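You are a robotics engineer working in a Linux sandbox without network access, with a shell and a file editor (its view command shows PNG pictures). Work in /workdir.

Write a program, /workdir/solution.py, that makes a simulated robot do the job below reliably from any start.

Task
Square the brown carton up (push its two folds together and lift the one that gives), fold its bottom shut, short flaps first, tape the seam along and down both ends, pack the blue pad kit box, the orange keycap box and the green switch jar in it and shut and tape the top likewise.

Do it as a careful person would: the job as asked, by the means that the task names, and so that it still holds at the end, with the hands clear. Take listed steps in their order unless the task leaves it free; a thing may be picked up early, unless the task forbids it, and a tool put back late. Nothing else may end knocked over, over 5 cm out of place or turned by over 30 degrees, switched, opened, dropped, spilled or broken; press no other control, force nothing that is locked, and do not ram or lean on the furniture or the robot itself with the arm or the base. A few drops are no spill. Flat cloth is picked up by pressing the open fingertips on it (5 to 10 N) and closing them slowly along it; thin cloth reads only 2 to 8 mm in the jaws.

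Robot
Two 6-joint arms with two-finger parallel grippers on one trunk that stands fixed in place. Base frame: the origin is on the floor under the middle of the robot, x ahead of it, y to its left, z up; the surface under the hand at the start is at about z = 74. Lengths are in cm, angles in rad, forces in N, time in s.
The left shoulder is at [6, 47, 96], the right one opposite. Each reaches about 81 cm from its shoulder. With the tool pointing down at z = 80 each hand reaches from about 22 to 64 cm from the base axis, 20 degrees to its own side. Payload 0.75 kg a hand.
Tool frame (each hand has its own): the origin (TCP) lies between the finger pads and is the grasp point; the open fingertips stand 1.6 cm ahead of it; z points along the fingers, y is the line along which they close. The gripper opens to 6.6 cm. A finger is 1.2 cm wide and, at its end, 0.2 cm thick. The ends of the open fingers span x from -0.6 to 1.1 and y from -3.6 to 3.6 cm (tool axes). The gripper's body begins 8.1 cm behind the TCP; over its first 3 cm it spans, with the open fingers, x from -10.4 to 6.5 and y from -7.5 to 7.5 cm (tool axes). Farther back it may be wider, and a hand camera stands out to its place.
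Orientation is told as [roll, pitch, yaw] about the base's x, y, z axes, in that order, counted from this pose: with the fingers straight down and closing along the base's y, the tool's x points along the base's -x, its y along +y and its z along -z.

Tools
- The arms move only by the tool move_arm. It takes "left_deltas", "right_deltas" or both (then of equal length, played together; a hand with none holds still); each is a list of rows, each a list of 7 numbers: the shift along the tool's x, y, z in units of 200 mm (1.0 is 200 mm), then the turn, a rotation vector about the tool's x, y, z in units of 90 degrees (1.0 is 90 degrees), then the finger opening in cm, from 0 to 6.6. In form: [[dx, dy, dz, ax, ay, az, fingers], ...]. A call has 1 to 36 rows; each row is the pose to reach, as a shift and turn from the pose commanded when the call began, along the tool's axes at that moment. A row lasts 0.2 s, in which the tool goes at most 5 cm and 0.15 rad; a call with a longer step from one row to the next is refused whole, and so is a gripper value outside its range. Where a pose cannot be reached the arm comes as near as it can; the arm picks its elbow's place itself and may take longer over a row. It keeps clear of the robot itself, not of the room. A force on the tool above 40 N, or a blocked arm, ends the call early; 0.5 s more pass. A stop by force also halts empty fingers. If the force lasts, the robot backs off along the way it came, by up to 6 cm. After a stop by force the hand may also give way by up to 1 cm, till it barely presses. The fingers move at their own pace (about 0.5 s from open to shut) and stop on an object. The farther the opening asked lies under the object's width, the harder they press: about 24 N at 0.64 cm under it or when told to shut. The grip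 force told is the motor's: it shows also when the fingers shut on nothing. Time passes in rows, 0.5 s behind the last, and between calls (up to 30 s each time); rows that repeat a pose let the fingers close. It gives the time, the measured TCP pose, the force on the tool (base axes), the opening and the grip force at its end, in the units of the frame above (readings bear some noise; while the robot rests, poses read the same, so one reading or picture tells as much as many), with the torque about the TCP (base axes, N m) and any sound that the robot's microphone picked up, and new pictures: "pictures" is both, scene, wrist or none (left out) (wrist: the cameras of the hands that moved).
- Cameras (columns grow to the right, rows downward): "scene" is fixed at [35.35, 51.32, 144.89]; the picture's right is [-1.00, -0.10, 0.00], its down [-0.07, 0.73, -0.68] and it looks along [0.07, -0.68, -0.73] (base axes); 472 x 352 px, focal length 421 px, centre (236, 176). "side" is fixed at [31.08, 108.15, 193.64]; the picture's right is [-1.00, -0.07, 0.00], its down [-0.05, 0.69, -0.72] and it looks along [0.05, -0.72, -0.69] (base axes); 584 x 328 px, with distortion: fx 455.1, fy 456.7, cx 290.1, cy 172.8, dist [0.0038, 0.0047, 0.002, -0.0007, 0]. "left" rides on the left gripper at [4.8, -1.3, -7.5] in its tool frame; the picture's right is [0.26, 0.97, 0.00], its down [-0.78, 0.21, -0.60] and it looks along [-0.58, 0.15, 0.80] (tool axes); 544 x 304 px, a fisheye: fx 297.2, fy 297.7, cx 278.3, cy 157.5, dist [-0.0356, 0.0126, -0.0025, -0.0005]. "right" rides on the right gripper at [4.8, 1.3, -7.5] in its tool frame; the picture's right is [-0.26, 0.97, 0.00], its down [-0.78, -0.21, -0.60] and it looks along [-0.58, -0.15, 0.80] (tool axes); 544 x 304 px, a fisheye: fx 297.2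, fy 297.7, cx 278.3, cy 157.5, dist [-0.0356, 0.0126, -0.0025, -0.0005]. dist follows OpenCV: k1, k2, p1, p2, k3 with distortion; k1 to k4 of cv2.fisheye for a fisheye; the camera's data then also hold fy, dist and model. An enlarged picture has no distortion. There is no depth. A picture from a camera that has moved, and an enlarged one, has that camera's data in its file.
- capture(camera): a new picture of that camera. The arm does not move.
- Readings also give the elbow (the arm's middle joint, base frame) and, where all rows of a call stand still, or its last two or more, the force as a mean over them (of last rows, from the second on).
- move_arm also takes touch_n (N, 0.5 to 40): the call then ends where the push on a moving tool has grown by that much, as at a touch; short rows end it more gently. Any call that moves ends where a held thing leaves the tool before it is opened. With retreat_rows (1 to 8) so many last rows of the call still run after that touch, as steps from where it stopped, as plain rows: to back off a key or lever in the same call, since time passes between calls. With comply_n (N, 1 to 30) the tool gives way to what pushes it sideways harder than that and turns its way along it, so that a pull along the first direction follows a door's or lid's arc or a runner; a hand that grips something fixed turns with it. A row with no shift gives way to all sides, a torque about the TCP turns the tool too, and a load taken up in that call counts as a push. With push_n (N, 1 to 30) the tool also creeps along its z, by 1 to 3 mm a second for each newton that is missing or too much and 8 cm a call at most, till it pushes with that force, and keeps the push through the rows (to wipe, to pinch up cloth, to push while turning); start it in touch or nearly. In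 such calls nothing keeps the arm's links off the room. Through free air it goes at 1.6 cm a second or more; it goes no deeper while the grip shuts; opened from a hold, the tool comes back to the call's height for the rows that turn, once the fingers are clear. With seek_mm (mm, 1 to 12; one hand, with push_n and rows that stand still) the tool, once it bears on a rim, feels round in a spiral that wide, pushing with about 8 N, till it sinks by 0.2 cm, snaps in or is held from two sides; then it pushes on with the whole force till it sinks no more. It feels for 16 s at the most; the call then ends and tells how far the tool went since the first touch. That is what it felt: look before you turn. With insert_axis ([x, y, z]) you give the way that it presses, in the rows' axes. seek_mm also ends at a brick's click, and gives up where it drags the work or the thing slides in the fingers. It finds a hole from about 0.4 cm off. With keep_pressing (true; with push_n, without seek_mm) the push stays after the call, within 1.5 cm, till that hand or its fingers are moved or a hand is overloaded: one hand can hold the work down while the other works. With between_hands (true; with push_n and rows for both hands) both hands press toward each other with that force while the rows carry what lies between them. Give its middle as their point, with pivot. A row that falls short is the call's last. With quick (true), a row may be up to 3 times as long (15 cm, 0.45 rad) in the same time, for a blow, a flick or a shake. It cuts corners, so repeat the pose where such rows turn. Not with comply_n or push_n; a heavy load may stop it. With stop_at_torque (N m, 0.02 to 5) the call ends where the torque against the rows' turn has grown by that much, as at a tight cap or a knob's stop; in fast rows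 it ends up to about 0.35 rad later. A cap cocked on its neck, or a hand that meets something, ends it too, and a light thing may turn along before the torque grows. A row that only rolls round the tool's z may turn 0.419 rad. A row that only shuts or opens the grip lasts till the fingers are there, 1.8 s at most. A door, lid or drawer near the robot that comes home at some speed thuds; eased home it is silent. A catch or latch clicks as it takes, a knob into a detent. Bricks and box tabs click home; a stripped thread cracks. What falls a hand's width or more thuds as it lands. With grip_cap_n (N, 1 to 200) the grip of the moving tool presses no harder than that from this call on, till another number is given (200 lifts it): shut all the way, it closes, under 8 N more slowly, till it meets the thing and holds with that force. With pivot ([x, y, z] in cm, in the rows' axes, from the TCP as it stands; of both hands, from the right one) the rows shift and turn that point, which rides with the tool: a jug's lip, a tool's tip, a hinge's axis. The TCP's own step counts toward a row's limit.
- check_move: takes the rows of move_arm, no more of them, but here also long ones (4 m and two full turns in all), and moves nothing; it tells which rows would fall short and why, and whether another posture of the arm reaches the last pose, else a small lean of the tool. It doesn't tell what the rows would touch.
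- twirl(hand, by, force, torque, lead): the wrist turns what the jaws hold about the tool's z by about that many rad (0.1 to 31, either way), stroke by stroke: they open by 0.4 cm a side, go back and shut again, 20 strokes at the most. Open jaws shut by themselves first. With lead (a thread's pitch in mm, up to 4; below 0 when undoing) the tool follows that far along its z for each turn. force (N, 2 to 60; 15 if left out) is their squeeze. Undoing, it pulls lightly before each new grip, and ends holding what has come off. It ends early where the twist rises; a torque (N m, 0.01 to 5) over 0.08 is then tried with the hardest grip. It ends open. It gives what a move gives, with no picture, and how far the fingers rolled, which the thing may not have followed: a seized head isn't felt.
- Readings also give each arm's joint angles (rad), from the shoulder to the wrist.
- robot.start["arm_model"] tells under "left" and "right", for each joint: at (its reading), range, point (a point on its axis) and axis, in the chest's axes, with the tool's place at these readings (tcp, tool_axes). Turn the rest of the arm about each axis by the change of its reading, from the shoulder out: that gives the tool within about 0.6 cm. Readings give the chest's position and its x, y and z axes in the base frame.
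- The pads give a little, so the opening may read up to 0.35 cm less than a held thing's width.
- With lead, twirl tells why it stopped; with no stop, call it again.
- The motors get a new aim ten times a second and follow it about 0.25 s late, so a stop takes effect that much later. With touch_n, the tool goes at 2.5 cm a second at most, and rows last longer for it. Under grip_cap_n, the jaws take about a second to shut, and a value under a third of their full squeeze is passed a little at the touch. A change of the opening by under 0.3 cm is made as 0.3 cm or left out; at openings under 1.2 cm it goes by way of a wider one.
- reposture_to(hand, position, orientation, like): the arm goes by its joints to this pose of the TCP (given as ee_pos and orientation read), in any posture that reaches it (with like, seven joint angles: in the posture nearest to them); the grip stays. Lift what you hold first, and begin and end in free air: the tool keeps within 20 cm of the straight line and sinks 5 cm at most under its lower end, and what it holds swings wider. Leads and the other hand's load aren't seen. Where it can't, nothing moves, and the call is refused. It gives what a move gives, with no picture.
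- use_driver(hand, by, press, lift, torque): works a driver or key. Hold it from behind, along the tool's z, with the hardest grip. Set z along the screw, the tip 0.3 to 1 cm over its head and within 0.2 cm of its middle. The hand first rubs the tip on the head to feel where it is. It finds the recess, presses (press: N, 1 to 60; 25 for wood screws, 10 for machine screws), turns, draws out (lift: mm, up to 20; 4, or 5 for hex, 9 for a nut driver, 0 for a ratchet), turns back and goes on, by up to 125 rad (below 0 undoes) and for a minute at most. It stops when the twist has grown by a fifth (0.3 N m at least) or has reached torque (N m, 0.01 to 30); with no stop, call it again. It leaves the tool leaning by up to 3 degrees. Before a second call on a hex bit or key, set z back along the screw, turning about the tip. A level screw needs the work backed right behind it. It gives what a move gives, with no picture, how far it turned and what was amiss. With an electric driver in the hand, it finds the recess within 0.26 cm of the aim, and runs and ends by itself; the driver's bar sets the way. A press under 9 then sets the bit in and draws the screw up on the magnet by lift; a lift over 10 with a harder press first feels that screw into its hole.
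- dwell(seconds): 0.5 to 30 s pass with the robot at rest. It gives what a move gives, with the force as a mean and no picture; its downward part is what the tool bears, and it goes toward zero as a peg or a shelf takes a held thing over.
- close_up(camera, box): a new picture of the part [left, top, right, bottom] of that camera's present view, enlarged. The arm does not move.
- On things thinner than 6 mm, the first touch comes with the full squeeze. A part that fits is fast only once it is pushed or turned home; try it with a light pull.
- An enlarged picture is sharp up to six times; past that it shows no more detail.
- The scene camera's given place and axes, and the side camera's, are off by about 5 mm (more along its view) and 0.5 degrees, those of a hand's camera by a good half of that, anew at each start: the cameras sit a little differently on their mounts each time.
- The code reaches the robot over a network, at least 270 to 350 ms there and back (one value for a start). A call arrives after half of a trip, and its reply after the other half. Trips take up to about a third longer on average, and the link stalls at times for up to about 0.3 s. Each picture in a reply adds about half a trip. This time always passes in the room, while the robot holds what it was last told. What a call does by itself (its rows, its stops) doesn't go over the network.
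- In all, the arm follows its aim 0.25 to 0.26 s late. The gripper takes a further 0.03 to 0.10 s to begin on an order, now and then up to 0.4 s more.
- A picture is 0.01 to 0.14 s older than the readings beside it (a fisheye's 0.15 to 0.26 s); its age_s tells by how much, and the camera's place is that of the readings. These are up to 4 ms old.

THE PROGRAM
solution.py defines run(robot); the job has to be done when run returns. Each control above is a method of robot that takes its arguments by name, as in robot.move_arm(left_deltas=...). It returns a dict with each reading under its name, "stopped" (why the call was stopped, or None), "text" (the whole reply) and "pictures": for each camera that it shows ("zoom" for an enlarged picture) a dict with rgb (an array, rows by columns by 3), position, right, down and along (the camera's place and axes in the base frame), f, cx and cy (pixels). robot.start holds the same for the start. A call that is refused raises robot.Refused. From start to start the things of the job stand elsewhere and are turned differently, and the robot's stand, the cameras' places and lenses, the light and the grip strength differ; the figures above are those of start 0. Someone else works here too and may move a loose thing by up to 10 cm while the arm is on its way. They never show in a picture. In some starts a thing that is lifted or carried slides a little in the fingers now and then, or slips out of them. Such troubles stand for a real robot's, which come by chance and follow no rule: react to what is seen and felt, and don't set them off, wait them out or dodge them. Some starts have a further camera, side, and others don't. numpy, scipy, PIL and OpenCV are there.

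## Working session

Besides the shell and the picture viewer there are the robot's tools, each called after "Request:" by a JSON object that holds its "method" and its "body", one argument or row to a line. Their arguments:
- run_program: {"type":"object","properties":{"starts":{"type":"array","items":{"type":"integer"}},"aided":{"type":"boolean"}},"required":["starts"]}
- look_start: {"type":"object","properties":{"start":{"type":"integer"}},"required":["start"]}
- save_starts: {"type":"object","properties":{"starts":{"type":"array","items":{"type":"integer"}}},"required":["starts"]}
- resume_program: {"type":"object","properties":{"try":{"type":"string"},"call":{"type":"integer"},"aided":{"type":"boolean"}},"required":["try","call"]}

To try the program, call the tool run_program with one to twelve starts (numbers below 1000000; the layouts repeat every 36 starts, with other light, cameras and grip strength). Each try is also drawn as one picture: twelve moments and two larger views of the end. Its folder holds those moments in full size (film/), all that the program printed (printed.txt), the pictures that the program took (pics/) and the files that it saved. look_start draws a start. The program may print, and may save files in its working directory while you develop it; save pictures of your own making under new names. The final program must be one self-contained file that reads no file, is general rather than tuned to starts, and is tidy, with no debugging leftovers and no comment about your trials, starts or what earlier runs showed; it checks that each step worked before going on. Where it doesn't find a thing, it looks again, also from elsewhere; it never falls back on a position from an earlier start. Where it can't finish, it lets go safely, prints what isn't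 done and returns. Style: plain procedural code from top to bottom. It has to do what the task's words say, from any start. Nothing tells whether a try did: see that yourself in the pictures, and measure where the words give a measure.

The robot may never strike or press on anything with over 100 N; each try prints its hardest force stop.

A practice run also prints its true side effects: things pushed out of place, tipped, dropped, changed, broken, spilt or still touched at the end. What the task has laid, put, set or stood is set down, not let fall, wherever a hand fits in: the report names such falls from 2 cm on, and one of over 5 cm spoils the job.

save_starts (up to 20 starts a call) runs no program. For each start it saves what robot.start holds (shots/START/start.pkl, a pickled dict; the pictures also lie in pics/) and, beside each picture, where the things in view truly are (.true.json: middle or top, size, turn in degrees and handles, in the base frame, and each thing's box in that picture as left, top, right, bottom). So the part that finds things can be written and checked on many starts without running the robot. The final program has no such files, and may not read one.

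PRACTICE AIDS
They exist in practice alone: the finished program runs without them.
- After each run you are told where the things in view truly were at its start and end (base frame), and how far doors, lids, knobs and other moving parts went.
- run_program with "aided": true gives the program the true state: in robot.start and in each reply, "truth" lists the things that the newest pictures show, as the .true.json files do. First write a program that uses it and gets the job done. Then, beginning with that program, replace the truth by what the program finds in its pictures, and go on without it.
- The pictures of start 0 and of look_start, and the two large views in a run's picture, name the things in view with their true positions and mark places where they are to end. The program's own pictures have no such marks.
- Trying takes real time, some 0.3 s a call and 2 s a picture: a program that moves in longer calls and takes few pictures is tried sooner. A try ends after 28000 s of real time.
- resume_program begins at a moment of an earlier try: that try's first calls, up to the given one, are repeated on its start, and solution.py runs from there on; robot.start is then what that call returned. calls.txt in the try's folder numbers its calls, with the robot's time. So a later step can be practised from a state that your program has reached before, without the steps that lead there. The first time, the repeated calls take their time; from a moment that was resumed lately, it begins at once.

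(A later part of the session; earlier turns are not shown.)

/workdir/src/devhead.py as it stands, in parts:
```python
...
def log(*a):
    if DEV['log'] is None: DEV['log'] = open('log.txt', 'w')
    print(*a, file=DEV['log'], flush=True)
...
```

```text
truly, at the start (base frame, cm): brown carton middle [42.3, -9.0, 74.2], turned -90.0 degrees; blue pad kit box middle [33.9, 12.7, 75.9], turned 105.0 degrees; brown carton inside top [37.8, -9.0, 81.8], turned -90.0 degrees; orange keycap box middle [46.3, 13.1, 75.3], turned 72.0 degrees; green switch jar middle [55.3, 14.0, 76.2], turned -90.0 degrees; brown carton front bottom flap middle [33.4, -9.0, 74.2], turned to 0.0 degrees (shut 90.0, open 0.0); brown carton left bottom flap middle [33.8, -5.5, 74.8], turned to 0.0 degrees (shut 90.0, open 0.0); brown carton left wall middle [42.3, -5.5, 74.8], turned to 2.0 degrees (shut 90.0, open 0.0); brown carton back bottom flap middle [33.4, -24.0, 75.1], turned to 0.0 degrees (shut 90.0, open 0.0); brown carton back wall middle [42.3, -24.0, 75.1], turned to 178.0 degrees (shut 90.0, open 0.0); brown carton right bottom flap middle [33.8, -27.5, 74.4], turned to -0.0 degrees (shut 90.0, open 0.0); brown carton left top flap middle [50.8, -5.5, 74.8], turned to 0.0 degrees (shut 90.0, open 0.0); brown carton right wall middle [42.3, -27.5, 74.4], turned to 2.0 degrees (shut 90.0, open 0.0); brown carton front top flap middle [51.2, -9.0, 74.2], turned to 0.0 degrees (shut 90.0, open 0.0); brown carton back top flap middle [51.2, -24.0, 75.1], turned to 0.0 degrees (shut 90.0, open 0.0); brown carton right top flap middle [50.8, -27.5, 74.4], turned to -0.0 degrees (shut 90.0, open 0.0)
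truly, at the end (base frame, cm): brown carton middle [37.6, 4.6, 79.2], turned -16.0 degrees; brown carton back top flap middle [34.3, -6.5, 84.3], turned to 90.3 degrees (shut 90.0, open 0.0); brown carton front top flap middle [36.5, 0.9, 84.3], turned to 90.3 degrees (shut 90.0, open 0.0); brown carton left top flap middle [28.4, -0.7, 83.9], turned to 90.0 degrees (shut 90.0, open 0.0); brown carton back wall middle [33.3, -10.1, 79.2], turned to 89.8 degrees (shut 90.0, open 0.0); brown carton left wall middle [24.7, 0.3, 79.2], turned to 90.2 degrees (shut 90.0, open 0.0); brown carton right top flap middle [42.5, -4.8, 83.9], turned to 90.0 degrees (shut 90.0, open 0.0); green cable middle [33.8, 48.5, 74.3]; green plug middle [43.4, 43.5, 74.5], turned -90.0 degrees; red tape gun middle [44.8, -49.4, 76.9], turned -20.0 degrees
truly, parts that move: brown carton front bottom flap turns from 90 (shut) to 0 (open) degrees: 0 at the start, -2.5 to 90.3 on the way, 90 at the end; brown carton left bottom flap turns from 90 (shut) to 0 (open) degrees: 0 at the start, 0 to 149.5 on the way, 89.7 at the end; brown carton left wall turns from 90 (shut) to 0 (open) degrees: 2 at the start, 2 to 134.1 on the way, 90.2 at the end; brown carton back bottom flap turns from 90 (shut) to 0 (open) degrees: 0 at the start, -2.2 to 90.3 on the way, 90 at the end; brown carton back wall turns from 90 (shut) to 0 (open) degrees: 178 at the start, 45.9 to 178 on the way, 89.8 at the end; brown carton right bottom flap turns from 90 (shut) to 0 (open) degrees: -0 at the start, -0 to 151.5 on the way, 89.7 at the end; brown carton left top flap turns from 90 (shut) to 0 (open) degrees: 0 at the start, -2 to 139.2 on the way, 90 at the end; brown carton right wall turns from 90 (shut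) to 0 (open) degrees: 2 at the start, 2 to 134.1 on the way, 90.2 at the end
The carton is packed, shut and taped.

start 162: the program ran to its end; ended at 2193 s after 1430 calls; force stops 0; side effects: none; picture: runs/082_start162/film.png
truly, at the start (base frame, cm): brown carton middle [50.4, -16.1, 74.2], turned -106.0 degrees; blue pad kit box middle [38.9, 8.2, 75.9], turned -46.0 degrees; brown carton inside top [46.1, -14.8, 81.8], turned -106.0 degrees; orange keycap box middle [51.3, 6.6, 75.3], turned -90.0 degrees; green switch jar middle [63.7, 8.8, 76.2], turned -77.0 degrees; brown carton back bottom flap middle [37.7, -28.0, 75.1], turned to 0.0 degrees (shut 90.0, open 0.0); brown carton back wall middle [46.3, -30.5, 75.1], turned to 178.0 degrees (shut 90.0, open 0.0); brown carton right bottom flap middle [37.1, -31.5, 74.4], turned to -0.0 degrees (shut 90.0, open 0.0); brown carton right wall middle [45.3, -33.9, 74.4], turned to 2.0 degrees (shut 90.0, open 0.0); brown carton back top flap middle [54.8, -32.9, 75.1], turned to 0.0 degrees (shut 90.0, open 0.0); brown carton right top flap middle [53.5, -36.2, 74.4], turned to -0.0 degrees (shut 90.0, open 0.0); brown carton left bottom flap middle [43.2, -10.4, 74.8], turned to 0.0 degrees (shut 90.0, open 0.0); brown carton front bottom flap middle [41.9, -13.6, 74.2], turned to 0.0 degrees (shut 90.0, open 0.0); brown carton left wall middle [51.4, -12.7, 74.8], turned to 2.0 degrees (shut 90.0, open 0.0); brown carton front top flap middle [59.0, -18.5, 74.2], turned to 0.0 degrees (shut 90.0, open 0.0); brown carton left top flap middle [59.5, -15.1, 74.8], turned to 0.0 degrees (shut 90.0, open 0.0)
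truly, at the end (base frame, cm): brown carton middle [38.4, 5.3, 79.2], turned -14.0 degrees; brown carton front top flap middle [37.5, 1.6, 84.3], turned to 90.3 degrees (shut 90.0, open 0.0); brown carton left top flap middle [29.3, -0.4, 83.9], turned to 90.0 degrees (shut 90.0, open 0.0); brown carton back top flap middle [35.5, -5.9, 84.3], turned to 90.3 degrees (shut 90.0, open 0.0); brown carton back wall middle [34.6, -9.6, 79.2], turned to 89.4 degrees (shut 90.0, open 0.0); brown carton left wall middle [25.6, 0.5, 79.2], turned to 90.6 degrees (shut 90.0, open 0.0); green cable middle [38.8, 43.5, 74.3]; green plug middle [48.4, 38.5, 74.5], turned -90.0 degrees; brown carton right top flap middle [43.7, -3.8, 83.9], turned to 90.0 degrees (shut 90.0, open 0.0); brown carton back bottom flap middle [35.5, -5.9, 74.2], turned to 90.0 degrees (shut 90.0, open 0.0)
truly, parts that move: brown carton back bottom flap turns from 90 (shut) to 0 (open) degrees: 0 at the start, -3.7 to 90.3 on the way, 90 at the end; brown carton back wall turns from 90 (shut) to 0 (open) degrees: 178 at the start, 45 to 178 on the way, 89.4 at the end; brown carton right bottom flap turns from 90 (shut) to 0 (open) degrees: -0 at the start, -0 to 149.7 on the way, 89.7 at the end; brown carton right wall turns from 90 (shut) to 0 (open) degrees: 2 at the start, 2 to 135 on the way, 90.6 at the end; brown carton back top flap turns from 90 (shut) to 0 (open) degrees: 0 at the start, -70.2 to 90.3 on the way, 90.3 at the end; brown carton right top flap turns from 90 (shut) to 0 (open) degrees: -0 at the start, -1.2 to 130.5 on the way, 90 at the end; brown carton left bottom flap turns from 90 (shut) to 0 (open) degrees: 0 at the start, 0 to 150.7 on the way, 89.7 at the end; brown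 carton front bottom flap turns from 90 (shut) to 0 (open) degrees: 0 at the start, -0.6 to 90.3 on the way, 90 at the end
The carton is packed, shut and taped.

start 163: the program ran to its end; ended at 2215 s after 1500 calls; force stops 0; side effects: none; picture: runs/082_start163/film.png
truly, at the start (base frame, cm): brown carton middle [48.2, -4.4, 74.2], turned -87.0 degrees; blue pad kit box middle [47.5, 16.2, 75.9], turned 89.0 degrees; brown carton inside top [43.8, -4.7, 81.8], turned -87.0 degrees; orange keycap box middle [57.3, 15.6, 75.3], turned 97.0 degrees; green switch jar middle [66.1, 15.2, 76.2], turned -113.0 degrees; brown carton back bottom flap middle [40.2, -19.9, 75.1], turned to 0.0 degrees (shut 90.0, open 0.0); brown carton front bottom flap middle [39.4, -4.9, 74.2], turned to 0.0 degrees (shut 90.0, open 0.0); brown carton left bottom flap middle [39.5, -1.4, 74.8], turned to 0.0 degrees (shut 90.0, open 0.0); brown carton back wall middle [49.1, -19.4, 75.1], turned to 178.0 degrees (shut 90.0, open 0.0); brown carton left wall middle [48.0, -0.9, 74.8], turned to 2.0 degrees (shut 90.0, open 0.0); brown carton back top flap middle [57.9, -18.9, 75.1], turned to 0.0 degrees (shut 90.0, open 0.0); brown carton front top flap middle [57.1, -3.9, 74.2], turned to 0.0 degrees (shut 90.0, open 0.0); brown carton left top flap middle [56.5, -0.4, 74.8], turned to 0.0 degrees (shut 90.0, open 0.0); green cable middle [43.8, 53.5, 74.3]
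truly, at the end (base frame, cm): brown carton middle [43.1, 5.2, 79.2], turned -22.0 degrees; brown carton left top flap middle [33.6, 0.8, 83.9], turned to 90.0 degrees (shut 90.0, open 0.0); brown carton front top flap middle [41.6, 1.7, 84.3], turned to 90.3 degrees (shut 90.0, open 0.0); brown carton left wall middle [30.0, 2.2, 79.2], turned to 88.2 degrees (shut 90.0, open 0.0); brown carton back top flap middle [39.2, -5.7, 84.3], turned to 90.3 degrees (shut 90.0, open 0.0); brown carton back wall middle [37.8, -9.2, 79.2], turned to 91.8 degrees (shut 90.0, open 0.0); brown carton right top flap middle [47.2, -4.8, 83.9], turned to 90.0 degrees (shut 90.0, open 0.0)
truly, parts that move: brown carton back bottom flap turns from 90 (shut) to 0 (open) degrees: 0 at the start, -4.3 to 90.3 on the way, 90 at the end; brown carton front bottom flap turns from 90 (shut) to 0 (open) degrees: 0 at the start, -5.6 to 90.3 on the way, 90 at the end; brown carton left bottom flap turns from 90 (shut) to 0 (open) degrees: 0 at the start, 0 to 150.3 on the way, 89.7 at the end; brown carton back wall turns from 90 (shut) to 0 (open) degrees: 178 at the start, 45 to 178 on the way, 91.8 at the end; brown carton left wall turns from 90 (shut) to 0 (open) degrees: 2 at the start, 2 to 135 on the way, 88.2 at the end; brown carton back top flap turns from 90 (shut) to 0 (open) degrees: 0 at the start, -69.9 to 90.3 on the way, 90.3 at the end; brown carton front top flap turns from 90 (shut) to 0 (open) degrees: 0 at the start, -74.6 to 90.3 on the way, 90.3 at the end; brown carton left top flap turns from 90 (shut) to 0 (open) degrees: 0 at the start, -0.4 to 149.3 on the way, 90 at the end
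The carton is packed, shut and taped.

start 164: the program ran to its end; ended at 2278 s after 1519 calls; force stops 0; side effects: none; picture: runs/082_start164/film.png
truly, at the start (base frame, cm): brown carton middle [41.7, -5.2, 74.2], turned -76.0 degrees; blue pad kit box middle [27.2, 22.3, 75.9], turned 168.0 degrees; brown carton inside top [37.4, -6.3, 81.8], turned -76.0 degrees; orange keycap box middle [39.0, 18.1, 75.3], turned -86.0 degrees; green switch jar middle [50.9, 13.6, 76.2], turned -76.0 degrees; brown carton front bottom flap middle [33.1, -7.4, 74.2], turned to 0.0 degrees (shut 90.0, open 0.0); brown carton back bottom flap middle [36.9, -21.9, 75.1], turned to 0.0 degrees (shut 90.0, open 0.0); brown carton left bottom flap middle [32.6, -3.9, 74.8], turned to 0.0 degrees (shut 90.0, open 0.0); brown carton left top flap middle [49.1, 0.4, 74.8], turned to 0.0 degrees (shut 90.0, open 0.0); green plug middle [38.4, 43.5, 74.5], turned -90.0 degrees; brown carton back wall middle [45.5, -19.7, 75.1], turned to 178.0 degrees (shut 90.0, open 0.0); brown carton right bottom flap middle [38.1, -25.2, 74.4], turned to -0.0 degrees (shut 90.0, open 0.0); brown carton left wall middle [40.8, -1.8, 74.8], turned to 2.0 degrees (shut 90.0, open 0.0); brown carton right wall middle [46.3, -23.1, 74.4], turned to 2.0 degrees (shut 90.0, open 0.0); brown carton front top flap middle [50.3, -2.9, 74.2], turned to 0.0 degrees (shut 90.0, open 0.0); second keyboard half middle [49.8, 48.7, 76.1], turned -90.0 degrees
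truly, at the end (base frame, cm): brown carton middle [39.4, 5.1, 79.2], turned -20.0 degrees; brown carton left top flap middle [29.8, 0.4, 83.9], turned to 90.0 degrees (shut 90.0, open 0.0); brown carton front top flap middle [38.1, 1.5, 84.3], turned to 90.3 degrees (shut 90.0, open 0.0); brown carton back top flap middle [35.4, -5.7, 84.3], turned to 90.3 degrees (shut 90.0, open 0.0); brown carton left wall middle [26.2, 1.7, 79.2], turned to 90.5 degrees (shut 90.0, open 0.0); brown carton back wall middle [34.1, -9.3, 79.2], turned to 89.5 degrees (shut 90.0, open 0.0); green plug middle [38.4, 43.5, 74.5], turned -90.0 degrees; green cable middle [28.8, 48.5, 74.3]; brown carton right top flap middle [43.7, -4.5, 83.9], turned to 90.0 degrees (shut 90.0, open 0.0); red tape gun middle [49.3, -49.8, 76.9], turned 3.0 degrees; green plug middle [38.4, 53.5, 74.5], turned -90.0 degrees
truly, parts that move: brown carton front bottom flap turns from 90 (shut) to 0 (open) degrees: 0 at the start, -3.2 to 90.3 on the way, 90 at the end; brown carton back bottom flap turns from 90 (shut) to 0 (open) degrees: 0 at the start, -3.6 to 90.3 on the way, 90 at the end; brown carton left bottom flap turns from 90 (shut) to 0 (open) degrees: 0 at the start, 0 to 150.6 on the way, 89.7 at the end; brown carton left top flap turns from 90 (shut) to 0 (open) degrees: 0 at the start, 0 to 142 on the way, 90 at the end; brown carton back wall turns from 90 (shut) to 0 (open) degrees: 178 at the start, 45 to 178 on the way, 89.5 at the end; brown carton right bottom flap turns from 90 (shut) to 0 (open) degrees: -0 at the start, -0 to 149 on the way, 89.7 at the end; brown carton left wall turns from 90 (shut) to 0 (open) degrees: 2 at the start, 2 to 135 on the way, 90.5 at the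 end; brown carton right wall turns from 90 (shut) to 0 (open) degrees: 2 at the start, 2 to 135 on the way, 90.5 at the end
The carton is packed, shut and taped.

start 165: the program ran to its end; ended at 883 s after 586 calls; force stops 0; side effects: none; picture: runs/082_start165/film.png
truly, at the start (base frame, cm): brown carton middle [32.3, -5.3, 74.2], turned -89.0 degrees; blue pad kit box middle [26.2, 12.6, 75.9], turned 170.0 degrees; brown carton inside top [27.8, -5.4, 81.8], turned -89.0 degrees; orange keycap box middle [40.6, 23.0, 75.3], turned -61.0 degrees; green switch jar middle [50.3, 14.0, 76.2], turned -90.0 degrees; brown carton back top flap middle [41.3, -20.2, 75.1], turned to 0.0 degrees (shut 90.0, open 0.0); brown carton back wall middle [32.5, -20.3, 75.1], turned to 178.0 degrees (shut 90.0, open 0.0); brown carton front top flap middle [41.1, -5.2, 74.2], turned to 0.0 degrees (shut 90.0, open 0.0); brown carton back bottom flap middle [23.6, -20.4, 75.1], turned to 0.0 degrees (shut 90.0, open 0.0); brown carton left top flap middle [40.7, -1.7, 74.8], turned to 0.0 degrees (shut 90.0, open 0.0); brown carton left wall middle [32.2, -1.8, 74.8], turned to 2.0 degrees (shut 90.0, open 0.0); brown carton front bottom flap middle [23.4, -5.5, 74.2], turned to 0.0 degrees (shut 90.0, open 0.0); brown carton left bottom flap middle [23.7, -1.9, 74.8], turned to 0.0 degrees (shut 90.0, open 0.0); leaflet middle [68.3, -15.0, 87.3], turned -90.0 degrees; green plug middle [38.4, 43.5, 74.5], turned -90.0 degrees; red tape gun middle [39.3, -47.0, 76.9], turned -10.0 degrees
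truly, at the end (base frame, cm): blue pad kit box middle [47.1, 31.9, 75.9], turned -47.0 degrees; brown carton inside top [41.9, -4.9, 81.9], turned -91.0 degrees; orange keycap box middle [59.2, 35.9, 75.3], turned 44.0 degrees; green switch jar middle [41.1, 25.5, 76.3], turned -91.0 degrees; brown carton back bottom flap middle [37.2, -19.8, 75.1], turned to 0.0 degrees (shut 90.0, open 0.0); red tape gun middle [40.6, -46.7, 76.9], turned -13.0 degrees; green plug middle [38.4, 43.5, 74.5], turned -90.0 degrees; green cable middle [28.8, 48.5, 74.3]; brown carton back wall middle [46.1, -19.9, 75.1], turned to 178.0 degrees (shut 90.0, open 0.0); green plug middle [38.4, 53.5, 74.5], turned -90.0 degrees
truly, parts that move: brown carton back top flap turns from 90 (shut) to 0 (open) degrees: 0 at the start, -1.3 to 0 on the way, -1.3 at the end; brown carton back wall turns from 90 (shut) to 0 (open) degrees: 178 at the start, 178 to 178 on the way, 178 at the end; brown carton front top flap turns from 90 (shut) to 0 (open) degrees: 0 at the start, 0 to 0 on the way, 0 at the end; brown carton back bottom flap turns from 90 (shut) to 0 (open) degrees: 0 at the start, 0 to 0 on the way, 0 at the end; brown carton left top flap turns from 90 (shut) to 0 (open) degrees: 0 at the start, 0 to 0 on the way, 0 at the end; brown carton left wall turns from 90 (shut) to 0 (open) degrees: 2 at the start, 2 to 2 on the way, 2 at the end; brown carton front bottom flap turns from 90 (shut) to 0 (open) degrees: 0 at the start, 0 to 0 on the way, -0 at the end; brown carton left bottom flap turns from 90 (shut) to 0 (open) degrees: 0 at the start, 0 to 0.4 on the way, 0.4 at the end
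Not done: the carton is not squared up, and the steps after that are not done

start 166: the program ran to its end; ended at 2872 s after 1943 calls; force stops 0; side effects: none; picture: runs/082_start166/film.png
truly, at the start (base frame, cm): brown carton middle [38.0, -5.5, 74.2], turned -104.0 degrees; blue pad kit box middle [33.1, 16.5, 75.9], turned -94.0 degrees; brown carton inside top [33.7, -4.5, 81.8], turned -104.0 degrees; orange keycap box middle [45.2, 17.8, 75.3], turned 76.0 degrees; green switch jar middle [55.1, 12.4, 76.2], turned -73.0 degrees; brown carton left wall middle [38.8, -2.1, 74.8], turned to 2.0 degrees (shut 90.0, open 0.0); brown carton front bottom flap middle [29.4, -3.4, 74.2], turned to 0.0 degrees (shut 90.0, open 0.0); brown carton left bottom flap middle [30.6, -0.1, 74.8], turned to 0.0 degrees (shut 90.0, open 0.0); brown carton back wall middle [34.4, -20.1, 75.1], turned to 178.0 degrees (shut 90.0, open 0.0); brown carton back bottom flap middle [25.8, -18.0, 75.1], turned to 0.0 degrees (shut 90.0, open 0.0); brown carton front top flap middle [46.6, -7.6, 74.2], turned to 0.0 degrees (shut 90.0, open 0.0); brown carton left top flap middle [47.1, -4.1, 74.8], turned to 0.0 degrees (shut 90.0, open 0.0); brown carton back top flap middle [43.1, -22.2, 75.1], turned to 0.0 degrees (shut 90.0, open 0.0); leaflet middle [66.8, -18.9, 87.3], turned -92.0 degrees; green plug middle [43.4, 43.5, 74.5], turned -90.0 degrees; green cable middle [33.8, 48.5, 74.3]
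truly, at the end (base frame, cm): brown carton middle [37.4, 5.1, 79.2], turned -11.0 degrees; brown carton front top flap middle [36.7, 1.3, 84.3], turned to 90.3 degrees (shut 90.0, open 0.0); brown carton back top flap middle [35.4, -6.3, 84.3], turned to 89.9 degrees (shut 90.0, open 0.0); brown carton left top flap middle [28.8, -1.1, 83.9], turned to 90.0 degrees (shut 90.0, open 0.0); brown carton back wall middle [34.7, -10.1, 79.2], turned to 90.4 degrees (shut 90.0, open 0.0); green cable middle [33.8, 48.5, 74.3]; green plug middle [43.4, 43.5, 74.5], turned -90.0 degrees; brown carton left wall middle [25.1, -0.5, 79.2], turned to 89.6 degrees (shut 90.0, open 0.0); brown carton right top flap middle [43.3, -3.9, 83.9], turned to 90.0 degrees (shut 90.0, open 0.0)
truly, parts that move: brown carton left wall turns from 90 (shut) to 0 (open) degrees: 2 at the start, 2 to 135 on the way, 89.6 at the end; brown carton front bottom flap turns from 90 (shut) to 0 (open) degrees: 0 at the start, -5.7 to 90.3 on the way, 90 at the end; brown carton left bottom flap turns from 90 (shut) to 0 (open) degrees: 0 at the start, 0 to 146.9 on the way, 89.7 at the end; brown carton back wall turns from 90 (shut) to 0 (open) degrees: 178 at the start, 45 to 178 on the way, 90.4 at the end; brown carton back bottom flap turns from 90 (shut) to 0 (open) degrees: 0 at the start, -6.1 to 90.4 on the way, 90 at the end; brown carton front top flap turns from 90 (shut) to 0 (open) degrees: 0 at the start, -31.8 to 90.3 on the way, 90.3 at the end; brown carton left top flap turns from 90 (shut) to 0 (open) degrees: 0 at the start, -0.2 to 143.5 on the way, 90 at the end; brown carton back top flap turns from 90 (shut) to 0 (open) degrees: 0 at the start, -14.4 to 90.3 on the way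, 89.9 at the end
The carton is packed, shut and taped.

start 167: the program ran to its end; ended at 3009 s after 1960 calls; force stops 0; side effects: none; picture: runs/082_start167/film.png
truly, at the start (base frame, cm): brown carton middle [39.0, -12.4, 74.2], turned -96.0 degrees; blue pad kit box middle [27.4, 15.3, 75.9], turned 24.0 degrees; brown carton inside top [34.5, -11.9, 81.8], turned -96.0 degrees; orange keycap box middle [40.5, 8.4, 75.3], turned 106.0 degrees; green switch jar middle [53.6, 9.3, 76.2], turned -113.0 degrees; brown carton back top flap middle [46.1, -28.3, 75.1], turned to 0.0 degrees (shut 90.0, open 0.0); brown carton back wall middle [37.3, -27.3, 75.1], turned to 178.0 degrees (shut 90.0, open 0.0); brown carton back bottom flap middle [28.5, -26.3, 75.1], turned to 0.0 degrees (shut 90.0, open 0.0); leaflet middle [66.0, -19.7, 87.3], turned -100.0 degrees; brown carton front top flap middle [47.8, -13.4, 74.2], turned to 0.0 degrees (shut 90.0, open 0.0); brown carton left top flap middle [47.8, -9.9, 74.8], turned to 0.0 degrees (shut 90.0, open 0.0); red tape gun middle [40.9, -52.1, 76.9], turned 0.0 degrees; brown carton left wall middle [39.4, -8.9, 74.8], turned to 2.0 degrees (shut 90.0, open 0.0); brown carton front bottom flap middle [30.1, -11.4, 74.2], turned to 0.0 degrees (shut 90.0, open 0.0); brown carton left bottom flap middle [30.9, -8.0, 74.8], turned to 0.0 degrees (shut 90.0, open 0.0); green plug middle [38.4, 38.5, 74.5], turned -90.0 degrees
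truly, at the end (base frame, cm): brown carton middle [34.5, -10.1, 79.2], turned 171.0 degrees; brown carton back top flap middle [36.2, 1.3, 84.3], turned to 90.3 degrees (shut 90.0, open 0.0); brown carton front top flap middle [35.1, -6.4, 84.3], turned to 90.3 degrees (shut 90.0, open 0.0); green plug middle [38.4, 38.5, 74.5], turned -90.0 degrees; brown carton right top flap middle [28.4, -1.3, 83.9], turned to 90.0 degrees (shut 90.0, open 0.0); green cable middle [28.8, 43.5, 74.3]; brown carton back wall middle [36.9, 5.0, 79.2], turned to 90.6 degrees (shut 90.0, open 0.0); red tape gun middle [39.7, -51.6, 76.9], turned 7.0 degrees; brown carton right wall middle [24.7, -0.7, 79.2], turned to 89.4 degrees (shut 90.0, open 0.0); brown carton left top flap middle [43.0, -3.8, 83.9], turned to 90.0 degrees (shut 90.0, open 0.0); second keyboard half middle [49.8, 43.7, 76.1], turned -90.0 degrees
truly, parts that move: brown carton back top flap turns from 90 (shut) to 0 (open) degrees: 0 at the start, -68.5 to 90.3 on the way, 90.3 at the end; brown carton back wall turns from 90 (shut) to 0 (open) degrees: 178 at the start, 45 to 178 on the way, 90.6 at the end; brown carton back bottom flap turns from 90 (shut) to 0 (open) degrees: 0 at the start, -3.2 to 90.4 on the way, 90 at the end; brown carton front top flap turns from 90 (shut) to 0 (open) degrees: 0 at the start, -69.2 to 90.3 on the way, 90.3 at the end; brown carton left top flap turns from 90 (shut) to 0 (open) degrees: 0 at the start, -1.8 to 147.6 on the way, 90 at the end; brown carton left wall turns from 90 (shut) to 0 (open) degrees: 2 at the start, 2 to 135 on the way, 89.4 at the end; brown carton front bottom flap turns from 90 (shut) to 0 (open) degrees: 0 at the start, -4 to 90.3 on the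 way, 90 at the end; brown carton left bottom flap turns from 90 (shut) to 0 (open) degrees: 0 at the start, 0 to 148.3 on the way, 89.7 at the end
Not done: the top's far end is not wholly taped; the top's near end is not wholly taped

start 168: the program ran to its end; ended at 3109 s after 2083 calls; force stops 0; side effects: none; picture: runs/082_start168/film.png
truly, at the start (base frame, cm): brown carton middle [40.2, 1.9, 74.2], turned -109.0 degrees; blue pad kit box middle [25.4, 14.1, 75.9], turned -89.0 degrees; brown carton inside top [36.0, 3.3, 81.8], turned -109.0 degrees; orange keycap box middle [37.5, 28.2, 75.3], turned 43.0 degrees; green switch jar middle [53.1, 15.5, 76.2], turned -97.0 degrees; brown carton back bottom flap middle [27.0, -9.5, 75.1], turned to 0.0 degrees (shut 90.0, open 0.0); brown carton left bottom flap middle [33.3, 7.9, 74.8], turned to 0.0 degrees (shut 90.0, open 0.0); brown carton left wall middle [41.3, 5.2, 74.8], turned to 2.0 degrees (shut 90.0, open 0.0); brown carton back wall middle [35.4, -12.4, 75.1], turned to 178.0 degrees (shut 90.0, open 0.0); green plug middle [38.4, 48.5, 74.5], turned -90.0 degrees; brown carton front bottom flap middle [31.8, 4.7, 74.2], turned to 0.0 degrees (shut 90.0, open 0.0); brown carton right wall middle [34.3, -15.7, 74.4], turned to 2.0 degrees (shut 90.0, open 0.0); brown carton left top flap middle [49.4, 2.5, 74.8], turned to 0.0 degrees (shut 90.0, open 0.0); brown carton back top flap middle [43.9, -15.2, 75.1], turned to 0.0 degrees (shut 90.0, open 0.0); second keyboard half middle [49.8, 53.7, 76.1], turned -90.0 degrees; brown carton right top flap middle [42.4, -18.4, 74.4], turned to -0.0 degrees (shut 90.0, open 0.0)
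truly, at the end (base frame, cm): brown carton middle [34.4, -10.4, 79.2], turned 170.0 degrees; brown carton back top flap middle [36.3, 1.0, 84.3], turned to 90.3 degrees (shut 90.0, open 0.0); brown carton front top flap middle [35.0, -6.6, 84.3], turned to 90.2 degrees (shut 90.0, open 0.0); brown carton right top flap middle [28.4, -1.5, 83.9], turned to 90.0 degrees (shut 90.0, open 0.0); brown carton back wall middle [36.9, 4.8, 79.2], turned to 90.4 degrees (shut 90.0, open 0.0); brown carton right wall middle [24.6, -0.9, 79.2], turned to 89.6 degrees (shut 90.0, open 0.0); red tape gun middle [44.4, -47.5, 76.9], turned -21.0 degrees; brown carton left top flap middle [42.9, -4.1, 83.9], turned to 90.0 degrees (shut 90.0, open 0.0); green plug middle [38.4, 48.5, 74.5], turned -90.0 degrees; green cable middle [28.8, 53.5, 74.3]; brown carton back bottom flap middle [36.3, 1.0, 74.2], turned to 90.0 degrees (shut 90.0, open 0.0)
truly, parts that move: brown carton back bottom flap turns from 90 (shut) to 0 (open) degrees: 0 at the start, -4.3 to 90.4 on the way, 90 at the end; brown carton left bottom flap turns from 90 (shut) to 0 (open) degrees: 0 at the start, 0 to 146.9 on the way, 89.7 at the end; brown carton left wall turns from 90 (shut) to 0 (open) degrees: 2 at the start, 2 to 135 on the way, 89.6 at the end; brown carton back wall turns from 90 (shut) to 0 (open) degrees: 178 at the start, 45 to 178 on the way, 90.4 at the end; brown carton front bottom flap turns from 90 (shut) to 0 (open) degrees: 0 at the start, -4.2 to 90.3 on the way, 90 at the end; brown carton right wall turns from 90 (shut) to 0 (open) degrees: 2 at the start, 2 to 135 on the way, 89.6 at the end; brown carton left top flap turns from 90 (shut) to 0 (open) degrees: 0 at the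 start, -1.7 to 142.4 on the way, 90 at the end; brown carton back top flap turns from 90 (shut) to 0 (open) degrees: 0 at the start, -71.9 to 90.3 on the way, 90.3 at the end
Not done: the top's far end is not wholly taped; the top's near end is not wholly taped

start 169: the program ran to its end; ended at 1000 s after 675 calls; force stops 0; side effects: none; picture: runs/082_start169/film.png
truly, at the start (base frame, cm): brown carton middle [43.5, -15.7, 74.2], turned -74.0 degrees; blue pad kit box middle [37.7, 16.5, 75.9], turned -83.0 degrees; brown carton inside top [39.2, -16.9, 81.8], turned -74.0 degrees; orange keycap box middle [46.7, 14.6, 75.3], turned -78.0 degrees; green switch jar middle [57.1, 8.9, 76.2], turned -105.0 degrees; brown carton left bottom flap middle [34.3, -14.6, 74.8], turned to 0.0 degrees (shut 90.0, open 0.0); brown carton front bottom flap middle [34.9, -18.1, 74.2], turned to 0.0 degrees (shut 90.0, open 0.0); brown carton back bottom flap middle [39.0, -32.5, 75.1], turned to 0.0 degrees (shut 90.0, open 0.0); brown carton left wall middle [42.5, -12.3, 74.8], turned to 2.0 degrees (shut 90.0, open 0.0); brown carton back wall middle [47.6, -30.1, 75.1], turned to 178.0 degrees (shut 90.0, open 0.0); brown carton right bottom flap middle [40.4, -35.8, 74.4], turned to -0.0 degrees (shut 90.0, open 0.0); brown carton right wall middle [48.5, -33.5, 74.4], turned to 2.0 degrees (shut 90.0, open 0.0); brown carton left top flap middle [50.7, -10.0, 74.8], turned to 0.0 degrees (shut 90.0, open 0.0); brown carton front top flap middle [52.0, -13.3, 74.2], turned to 0.0 degrees (shut 90.0, open 0.0); brown carton back top flap middle [56.1, -27.7, 75.1], turned to 0.0 degrees (shut 90.0, open 0.0); brown carton right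 top flap middle [56.7, -31.1, 74.4], turned to -0.0 degrees (shut 90.0, open 0.0)
truly, at the end (base frame, cm): brown carton middle [33.2, -12.0, 86.6], turned -18.0 degrees; blue pad kit box middle [37.0, 26.9, 75.9], turned 49.0 degrees; brown carton inside top [35.6, -4.7, 91.1], turned -18.0 degrees; orange keycap box middle [49.0, 20.1, 75.3], turned -88.0 degrees; green switch jar middle [57.2, 31.0, 76.3], turned -75.0 degrees; brown carton front bottom flap middle [34.4, -8.4, 91.7], turned to 90.3 degrees (shut 90.0, open 0.0); brown carton left bottom flap middle [28.8, -2.7, 91.3], turned to 90.0 degrees (shut 90.0, open 0.0); brown carton back bottom flap middle [37.4, -1.3, 91.7], turned to 90.3 degrees (shut 90.0, open 0.0); brown carton back wall middle [38.5, 2.4, 86.6], turned to 92.5 degrees (shut 90.0, open 0.0); brown carton right bottom flap middle [42.9, -7.0, 91.3], turned to 90.0 degrees (shut 90.0, open 0.0); brown carton left wall middle [25.2, -1.4, 86.6], turned to 87.5 degrees (shut 90.0, open 0.0); brown carton front top flap middle [33.2, -11.9, 77.8], turned to 2.0 degrees (shut 90.0, open 0.0); brown carton right wall middle [46.5, -8.3, 86.6], turned to 87.5 degrees (shut 90.0, open 0.0); green cable middle [38.8, 43.5, 74.3]; brown carton back top flap middle [38.6, 2.4, 77.8], turned to -0.3 degrees (shut 90.0, open 0.0); brown carton left top flap middle [25.2, -1.4, 78.2], turned to 0.0 degrees (shut 90.0, open 0.0)
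truly, parts that move: brown carton left bottom flap turns from 90 (shut) to 0 (open) degrees: 0 at the start, 0 to 153.7 on the way, 90 at the end; brown carton front bottom flap turns from 90 (shut) to 0 (open) degrees: 0 at the start, 0 to 90.3 on the way, 90.3 at the end; brown carton back bottom flap turns from 90 (shut) to 0 (open) degrees: 0 at the start, -0.8 to 90.3 on the way, 90.3 at the end; brown carton left wall turns from 90 (shut) to 0 (open) degrees: 2 at the start, 2 to 135 on the way, 87.5 at the end; brown carton back wall turns from 90 (shut) to 0 (open) degrees: 178 at the start, 45 to 178 on the way, 92.5 at the end; brown carton right bottom flap turns from 90 (shut) to 0 (open) degrees: -0 at the start, -0 to 150 on the way, 90 at the end; brown carton right wall turns from 90 (shut) to 0 (open) degrees: 2 at the start, 2 to 135 on the way, 87.5 at the end; brown carton left top flap turns from 90 (shut) to 0 (open) degrees: 0 at the start, 0 to 0 on the way, 0 at the end
Not done: the tape gun is not picked up, and the steps after that are not done
```

```bash
cd /workdir && cat > dg.sh <<'E'
#!/bin/bash
# digest: marks and placings
cd /workdir; for d in runs/$1*; do echo "## ${d: -3}"; grep -E "marks|^== (flipped|longs|standing|packed|cleared)|gun off|STOPPED|thud|END|CRASH" $d/log.txt | sed -E 's/ +/ /g; s/\[ /[/g' | awk '/marks/{split($0,a,"|"); n=split(a[2],b," "); m=999; for(i=1;i<=n;i++) if(b[i]<m){m=b[i];k=i}; printf "M%s| %d@%d |%s\n",a[1],m,k,a[3]; next} /STOPPED/{printf "STOP%s(%s) ", $2, substr($0,length($0)-75,0) ($0~/left the tool/?"left":$0~/force/?"force":"?"); next} /thud/{printf "THUD%s ",$2; next} {printf "%s; ", $0}' | sed -E 's/ marks//; s/call [0-9]+ //g; s/== //g; s/ gun off home /g/; s/\.([] ])/\1/g'; echo; done
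E
chmod +x dg.sh; ./dg.sh 082
```

```text
## 158
cleared t=119; standing t=338; longs t=458; g[-0 -0.3] -2; M 0.89 19 21 25 22 | 7@24 | 0 0 0 0
g[0 -0.2] -2; M 0.71 24 24 23 26 | 35@19 | 79 77 79 72
flipped t=1099; packed t=1201; packed t=1265; packed t=1325; longs t=1462; g[0.6 -0.4] -1; M 0.72 25 27 26 26 | 12@24 | 0 0 0 29
g[0.8 -0.1] -3; M 0.72 22 23 25 25 | 31@19 | 40 39 35 34
END []; 
## 159
cleared t=112; standing t=327; longs t=438; g[1.5 0.4] 2;  gun off home [0.9 0.4] 4; M 0.68 25 26 25 24 | 3@24 | 0 0 0 0
g[1.2 0.3] 3; M 0.85 27 27 27 27 | 52@18 | 93 93 93 91
flipped t=1350; packed t=1446; packed t=1502; packed t=1560; longs t=1658; g[0.6 1.4] 2; M 0.71 27 26 25 26 | 15@24 | 0 0 0 9
g[0.6 1.4] 1; M 0.78 26 24 26 25 | 52@18 | 53 46 41 37
END []; 
## 160
cleared t=189; standing t=413; longs t=520; g[0.1 0.6] 4; M 0.79 27 28 28 27 | 38@19 | 0 0 0 0
g[0.3 0.3] 6; M 0.67 24 25 24 24 | 38@19 | 85 85 81 80
flipped t=1135; packed t=1227; packed t=1286; packed t=1342; longs t=1478; g[1.4 0.2] 3; M 0.78 28 29 29 29 | 19@24 | 1 0 0 10
g[0.9 0.6] 5; M 0.81 28 29 28 28 | 45@18 | 71 62 57 45
END []; 
## 161
cleared t=125; STOP196(left) standing t=351; longs t=493; STOP436(left) g[0.4 -2.7] -10;  gun off home [-0.2 -1.9] -10; M 0.74 25 24 28 28 | 36@20 | 0 0 0 0
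g[0.1 -1.5] -9; M 0.7 25 25 25 25 | 32@20 | 77 66 69 78
flipped t=1380; STOP954(left) packed t=1514; packed t=1572; packed t=1630; longs t=1767; g[0.5 -1.4] -12; M 0.74 24 27 28 28 | 23@24 | 0 0 0 13
g[0.4 -1.7] -9; M 0.73 26 25 29 30 | 40@19 | 41 31 24 29
END []; 
## 162
cleared t=167; standing t=393; longs t=517; g[0.2 -0.8] 3; M 0.55 24 25 24 25 | 0@23 | 0 0 0 0
g[0.4 -0.7] 3; M 0.7 25 25 24 23 | 49@16 | 83 86 77 78
flipped t=1200; packed t=1294; packed t=1354; packed t=1414; longs t=1523; g[-0.2 -0.6] 0; M 0.74 25 24 25 26 | 39@17 | 0 0 0 8
g[0.4 -0.9] 4; M 0.77 25 27 26 24 | 45@16 | 45 33 27 14
END []; 
## 163
cleared t=157; standing t=379; longs t=462; g[-0.3 0.7] 4; M 0.83 23 25 24 24 | 4@24 | 0 0 0 0
g[0.2 0.3] 6; M 0.77 22 25 23 23 | 48@17 | 85 74 71 68
STOP758(?) flipped t=1172; packed t=1266; packed t=1322; packed t=1377; longs t=1476; g[0 0.4] 4; M 0.74 24 23 25 25 | 6@24 | 0 0 0 21
g[0.1 0.6] 4; M 0.74 21 22 25 23 | 49@16 | 35 34 36 29
END []; 
## 164
cleared t=152; standing t=378; longs t=498; g[-0.4 0.6] 4; M 0.86 29 29 30 30 | 2@24 | 0 1 0 0
g[2.1 0.7] 5; M 0.89 26 27 26 27 | 55@18 | 93 76 73 67
flipped t=1223; packed t=1373; packed t=1432; packed t=1491; longs t=1662; g[0.8 0.8] 6; M 0.81 25 27 29 30 | 13@24 | 0 0 0 1
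g[-0.1 0.6] 8; M 0.88 29 26 28 28 | 50@19 | 18 18 20 26
END []; 
## 165
cleared t=175; END ['the carton is not squared up, and the steps after that are not done']; 
## 166
cleared t=154; standing t=500; longs t=670; g[1.2 -0.9] -2; M 0.53 13 24 25 25 | 9@24 | 0 0 0 0
g[0.6 -0.9] -3; M 0.57 16 23 26 26 | 61@15 | 89 90 89 85
flipped t=1334; packed t=1466; packed t=1523; packed t=1584; longs t=1722; g[-0.1 -0.5] -3;  gun off home [0.9 -1 ] -5;  gun off home [-0 -0.9] -3;  gun off home [1 -0.9] -2; M 0.39 13 22 22 20 | 0@8 | 0 0 0 13
g[0.4 -0.7] 2; M 0.46 17 21 22 23 | 57@16 | 64 58 45 15
END []; 
## 167
cleared t=159; standing t=383; longs t=530; g[0.3 0.9] 4; M 0.73 26 28 27 27 | 0@16 | 0 0 0 0
g[0.5 1.2] 3; M 0.57 27 26 27 27 | 57@18 | 63 53 49 45
flipped t=1269; packed t=1362; packed t=1424; packed t=1484; longs t=1586; g[0.1 0.9] 5; M 0.67 1 10 26 29 | 17@24 | 0 0 0 9
g[-0 0.9] 5; M 0.83 0 15 29 30 | 16@24 | 0 0 0 7
g[0.4 1.4] 3; M 0.85 1 20 28 31 | 18@24 | 0 0 0 5
g[-0.1 1.1] 5; M 0.82 0 19 29 29 | 18@24 | 0 0 0 4
g[0.1 1.4] 3; M 0.82 0 21 30 31 | 16@24 | 0 0 0 10
g[0.3 1.7] 3; M 0.83 0 16 30 31 | 18@24 | 0 0 0 9
g[-0 0.8] 5; M 0.83 0 16 30 31 | 18@24 | 0 0 0 7
END ["the top's far end is not wholly taped", "the top's near end is not wholly taped"]; 
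## 168
cleared t=161; standing t=521; longs t=661; g[0.2 -2.2] -10; M 0.64 25 18 26 27 | 19@24 | 0 0 0 0
g[0.6 -2 ] -10; M 0.64 39 19 25 25 | 53@19 | 69 68 63 52
flipped t=1281; packed t=1401; packed t=1462; packed t=1518; longs t=1652; g[0.4 -2.2] -11; M 0.55 1 0 0 0 | 13@24 | 0 0 0 4
g[0.3 -2.5] -11; M 0.53 0 0 0 0 | 14@24 | 0 0 0 9
g[-0.2 -2 ] -12; M 0.52 4 1 1 3 | 14@24 | 0 0 0 11
g[0.4 -2.4] -11; M 0.51 3 0 0 0 | 55@18 | 0 0 0 8
g[0.3 -2.4] -11; M 0.52 11 0 0 0 | 54@18 | 0 0 0 9
g[0 -2.4] -11; M 0.53 9 0 0 0 | 52@19 | 0 0 0 10
g[0.1 -2 ] -12; M 0.54 4 0 0 0 | 49@19 | 0 0 0 12
END ["the top's far end is not wholly taped", "the top's near end is not wholly taped"]; 
## 169
cleared t=160; standing t=387; longs t=473; g[0.2 -0.7] -2; M 0.62 25 26 28 28 | 0@10 | 0 0 0 0
STOP586(left) END ['the tape gun is not picked up, and the steps after that are not done']; 
```

```bash
cd /workdir && for s in 167 168; do echo "## $s"; awk '/== longs/{n++} n>=2' runs/082_start$s/log.txt | grep -E "^  (wall|on) e|rips|marks|standing|closed:" | head -24 | sed -E "s/ +/ /g; s/\[ /[/g; s/-0\. /0 /g; s/\.([] ])/\1/g; s/share //" | cut -c1-150; done; echo "## 169"; tail -32 runs/082_start169/log.txt | sed -E "s/ +/ /g; s/\[ /[/g; s/array//g" | cut -c1-170; ls runs/082_start167/data | tail -5
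```

```text
## 167
 wall e=[1.5 -0.5 0.9] F=[5 -1 2] roller [12.7 0.8 -6.1 -1.2 14.7] box [0.8 0.5 1.1]
 rips 8.7 0.8 1 2 1
 on e=[0.6 0.1 2.8] F=[5 5 9] roller [9.8 0.4 0.8 -0.2 12.9] box [0.9 0.4 1.1]
 #72 standing [33.1 -3.1 -13.2 90.6 90 90 90 90 ] 0.83
 marks 0.67 1 10 26 29 | 86 86 85 84 83 82 83 81 79 77 75 73 70 68 64 60 54 48 42 61 83 82 59 17 | 0 0 0 9
closed: t=1790 c=[34.4 -2.9 79.2] az=167 w=[0 0 1] baB=90 baT=90 frB=90 frT=90 leB=90 leT=90 leW=89 riB=90 riT=90 
 #74 standing [34.4 -2.8 -9.9 90.3 90 90 90 90 ] 0.81
 #84 standing [34.4 -2.8 -9.9 90.9 90 90 90 90 ] 0.80
 marks 0.83 0 15 29 30 | 88 86 84 84 83 83 83 83 81 79 77 75 73 70 67 64 60 55 49 64 84 83 58 16 | 0 0 0 7
closed: t=2014 c=[35.6 -2.5 79.2] az=171 w=[0 0 1] baT=90 frT=90 leT=90 leW=89 riT=90 
 #95 standing [34.4 -2.8 -9.9 90.8 90 90 90 90 ] 0.81
 marks 0.85 1 20 28 31 | 88 87 84 84 84 84 83 81 81 80 77 75 73 70 67 64 60 55 49 65 83 82 59 18 | 0 0 0 5
closed: t=2206 c=[35.6 -2.5 79.2] az=171 w=[0 0 1] baT=90 frT=90 leT=90 leW=89 riT=90 
 #106 standing [34.4 -2.8 -10 91.1 90 90 90 90 ] 0.82
 marks 0.82 0 19 29 29 | 88 86 84 84 83 82 82 81 80 78 76 75 73 70 67 63 59 54 48 65 84 84 60 18 | 0 0 0 4
closed: t=2400 c=[35.6 -2.5 79.2] az=171 w=[0 0 1] baT=90 frT=90 leT=90 leW=89 riT=90 
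 #117 standing [34.4 -2.8 -9.9 90.7 90 90 90 90 ] 0.80
 marks 0.82 0 21 30 31 | 87 88 85 84 84 83 83 82 81 80 78 75 73 71 68 64 60 56 50 66 84 84 58 16 | 0 0 0 10
closed: t=2596 c=[35.6 -2.5 79.2] az=171 w=[0 0 1] baT=90 frT=90 leT=90 leW=89 riT=90 
 #128 standing [34.4 -2.8 -10 91 90 90 90 90 ] 0.82
 marks 0.83 0 16 30 31 | 87 87 85 84 83 83 83 82 81 79 77 75 73 70 67 64 59 55 69 84 84 83 59 18 | 0 0 0 9
closed: t=2798 c=[35.6 -2.5 79.2] az=171 w=[0 0 1] baT=90 frT=90 leT=90 leW=89 riT=90 
 #139 standing [34.3 -2.8 -10 90.8 90 90 90 90 ] 0.80
 marks 0.83 0 16 30 31 | 89 87 85 85 84 83 82 81 80 79 77 75 73 70 67 64 60 54 48 65 85 84 61 18 | 0 0 0 7
## 168
 #69 standing [35.5 -2.8 -12.6 90.7 81.3 82.3 46.2 50.7] 0.86
 wall e=[1.8 -0.5 -0.3] F=[9 5 -0] roller [12.7 -0.7 -6.6 2.9 12.7] box [-0.5 0 -0.1]
 rips 8.7 0.8 1 2 2
 on e=[1.8 -0.5 -0.2] F=[14 11 -0] roller [12.5 -1.4 -1.8 2.7 17.1] box [-0.5 0 -0.1]
 on e=[0.6 0.3 2.6] F=[-5 -6 5] roller [9.8 0.1 0.9 0.5 12.5] box [-0.5 0 -0.1]
 #78 standing [35.3 -3 -13 91 90 90 90 90 ] 0.94
 marks 0.55 1 0 0 0 | 88 83 81 81 81 80 78 78 77 76 75 72 69 67 64 61 58 53 47 62 80 79 52 13 | 0 0 0 4
closed: t=1896 c=[35 -2.7 79.2] az=167 w=[0 0 1] baB=90 baT=90 frB=90 frT=90 leB=90 leT=90 leW=89 riB=90 riT=90 
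 wall e=[1.9 -0.6 0 ] F=[6 1 -1] roller [12.6 0.1 -5.8 -2.2 10.3] box [-0.3 0.3 0.3]
 rips 8.7 0.8 1 3 2
 on e=[0.5 0.3 2 ] F=[8 6 9] roller [9.1 0.3 0.9 -2.5 9.1] box [-0.3 0.3 0.3]
 #88 standing [35.4 -3 -12.9 90.8 90 90 90 90 ] 0.93
 marks 0.53 0 0 0 0 | 85 84 83 81 80 80 79 77 76 76 75 73 70 67 65 61 57 53 47 63 80 79 54 14 | 0 0 0 9
closed: t=2091 c=[35 -2.7 79.2] az=167 w=[0 0 1] baT=90 frT=90 leT=90 leW=89 riT=90 
 wall e=[2 -0.7 0.6] F=[6 -1 1] roller [12.8 1.2 -5.1 -1.7 11 ] box [-0.3 -0.2 0.3]
 rips 8.7 0.8 1 2 2
 on e=[0.5 0.1 1.8] F=[6 6 7] roller [9.2 1.3 0.9 -1.4 9.9] box [-0.3 -0.3 0.3]
 #98 standing [35.3 -3.1 -12.8 90.8 90 90 90 90 ] 0.94
 marks 0.52 4 1 1 3 | 87 83 82 82 82 80 80 80 78 76 74 73 72 69 66 62 58 54 48 62 79 79 54 14 | 0 0 0 11
closed: t=2286 c=[35 -2.8 79.2] az=168 w=[0 0 1] baT=90 frT=90 leT=90 leW=90 riB=90 riT=90 
 wall e=[2.7 -1.1 0.3] F=[9 1 -1] roller [12.7 0.4 -5.8 -2.4 9.7] box [-0.2 0.5 0.7]
 rips 8.7 0.8 1 3 3
 on e=[0.5 0 2.3] F=[6 4 9] roller [7.4 1.3 0.9 -4.1 5.5] box [-0.2 0.5 0.7]
 #109 standing [35.7 -2.9 -11 90.6 90 90 90 90 ] 0.92
## 169
 dragged r p=[35.2 -14. 93.5] err=[-0.8 1.2 1.2] F=[-11. -6. 10.] o=0.0 g=26.1
 #31 standing [37.6 -5.8 -132.5 87.8 90. 90. 90. 90. ] share 0.84
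 err [-0.1 0.1 -0.7 -4.8 0. 0. -0.3 -0.3] w [-0. -0. -1.]
placed? [2.6 0.2] -119
 press l p=[39.4 3.8 92.9] err=[0.5 -0. 1.2] F=[-1. 1. 9.] o=0.0 g=25.8
 press r p=[36.6 -15.5 93.4] err=[0.5 -0.1 0.9] F=[-2. -2. 12.] o=0.0 g=25.9
 dragged l p=[31.5 0.8 93. ] err=[1.6 0.3 1.3] F=[-0. 11. 5.] o=0.0 g=25.2
 dragged r p=[44.4 -12.6 93.5] err=[0.5 -0.2 0.9] F=[-7. -9. 7.] o=0.0 g=25.5
 #32 standing [37. -5.4 -74.9 87.8 90. 90. 90. 90. ] share 0.90
 err [-0.4 -0.1 -0.6 -4.7 0. 0. -0.3 -0.3] w [-0. -0. -1.]
placed? [2. 0.6] -61
 press l p=[40.1 3.8 93. ] err=[0.3 -0.1 0.7] F=[2. -1. 10.] o=0.0 g=26.0
 press r p=[34.7 -14.4 93.5] err=[0.5 0.1 0.9] F=[2. 1. 14.] o=0.0 g=25.5
 dragged l p=[30.1 1.8 93. ] err=[1.3 0.3 0.8] F=[0. 10. 3.] o=0.0 g=25.8
 dragged r p=[41.3 -13.1 93.5] err=[0.2 0. 0.9] F=[-9. -9. 8.] o=0.0 g=25.7
 #33 standing [35.7 -4.7 -18.3 86.8 90. 90. 90. 90. ] share 0.82
 err [-0.2 0.1 -0.2 -5.7 0. 0. -0.3 -0.3] w [-0. -0. -1.]
placed? [0.7 1.3] -4
== ready call 560 t=832
 #34 gun (([55.1, -52.8]), 11) err [-0.3 0.1] -1
 #35 gun (([55.7, -52.4]), 9) err [0.3 0.5] -3
 #36 gun (([55.6, -52.9]), 9) err [0.2 -0. ] -3
 TEXT 586 stopped in row 15 (right hand): the held thing left the tool; the commanded pose is now the measured one
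 STOPPED 586 stopped in row 15 (right hand): the held thing left the tool; the commanded pose is now the measured one
 gun up r p=[55.3 -54.5 94.5] err=[0. 0. 0.] F=[2. -1. 0.] o=4.99 g=0.0
 #39 gun (([42.4, -58.9]), -11) err [-0.3 -0.5] -17
 #40 gun None [42.7, -58.4, 78.9]
 #43 gun (([42.3, -58.9]), -11) err [-0.4 -0.5] -17
 #44 gun None [42.7, -58.4, 78.9]
 #47 gun (([42.4, -58.9]), -11) err [-0.3 -0.5] -17
 #48 gun None [42.7, -58.4, 78.9]
END ['the tape gun is not picked up, and the steps after that are not done']
95_find_standing.pkl
96_untaped.pkl
97_find_gun.pkl
98_reach_for_gun.pkl
99_reach_for_gun.pkl
```

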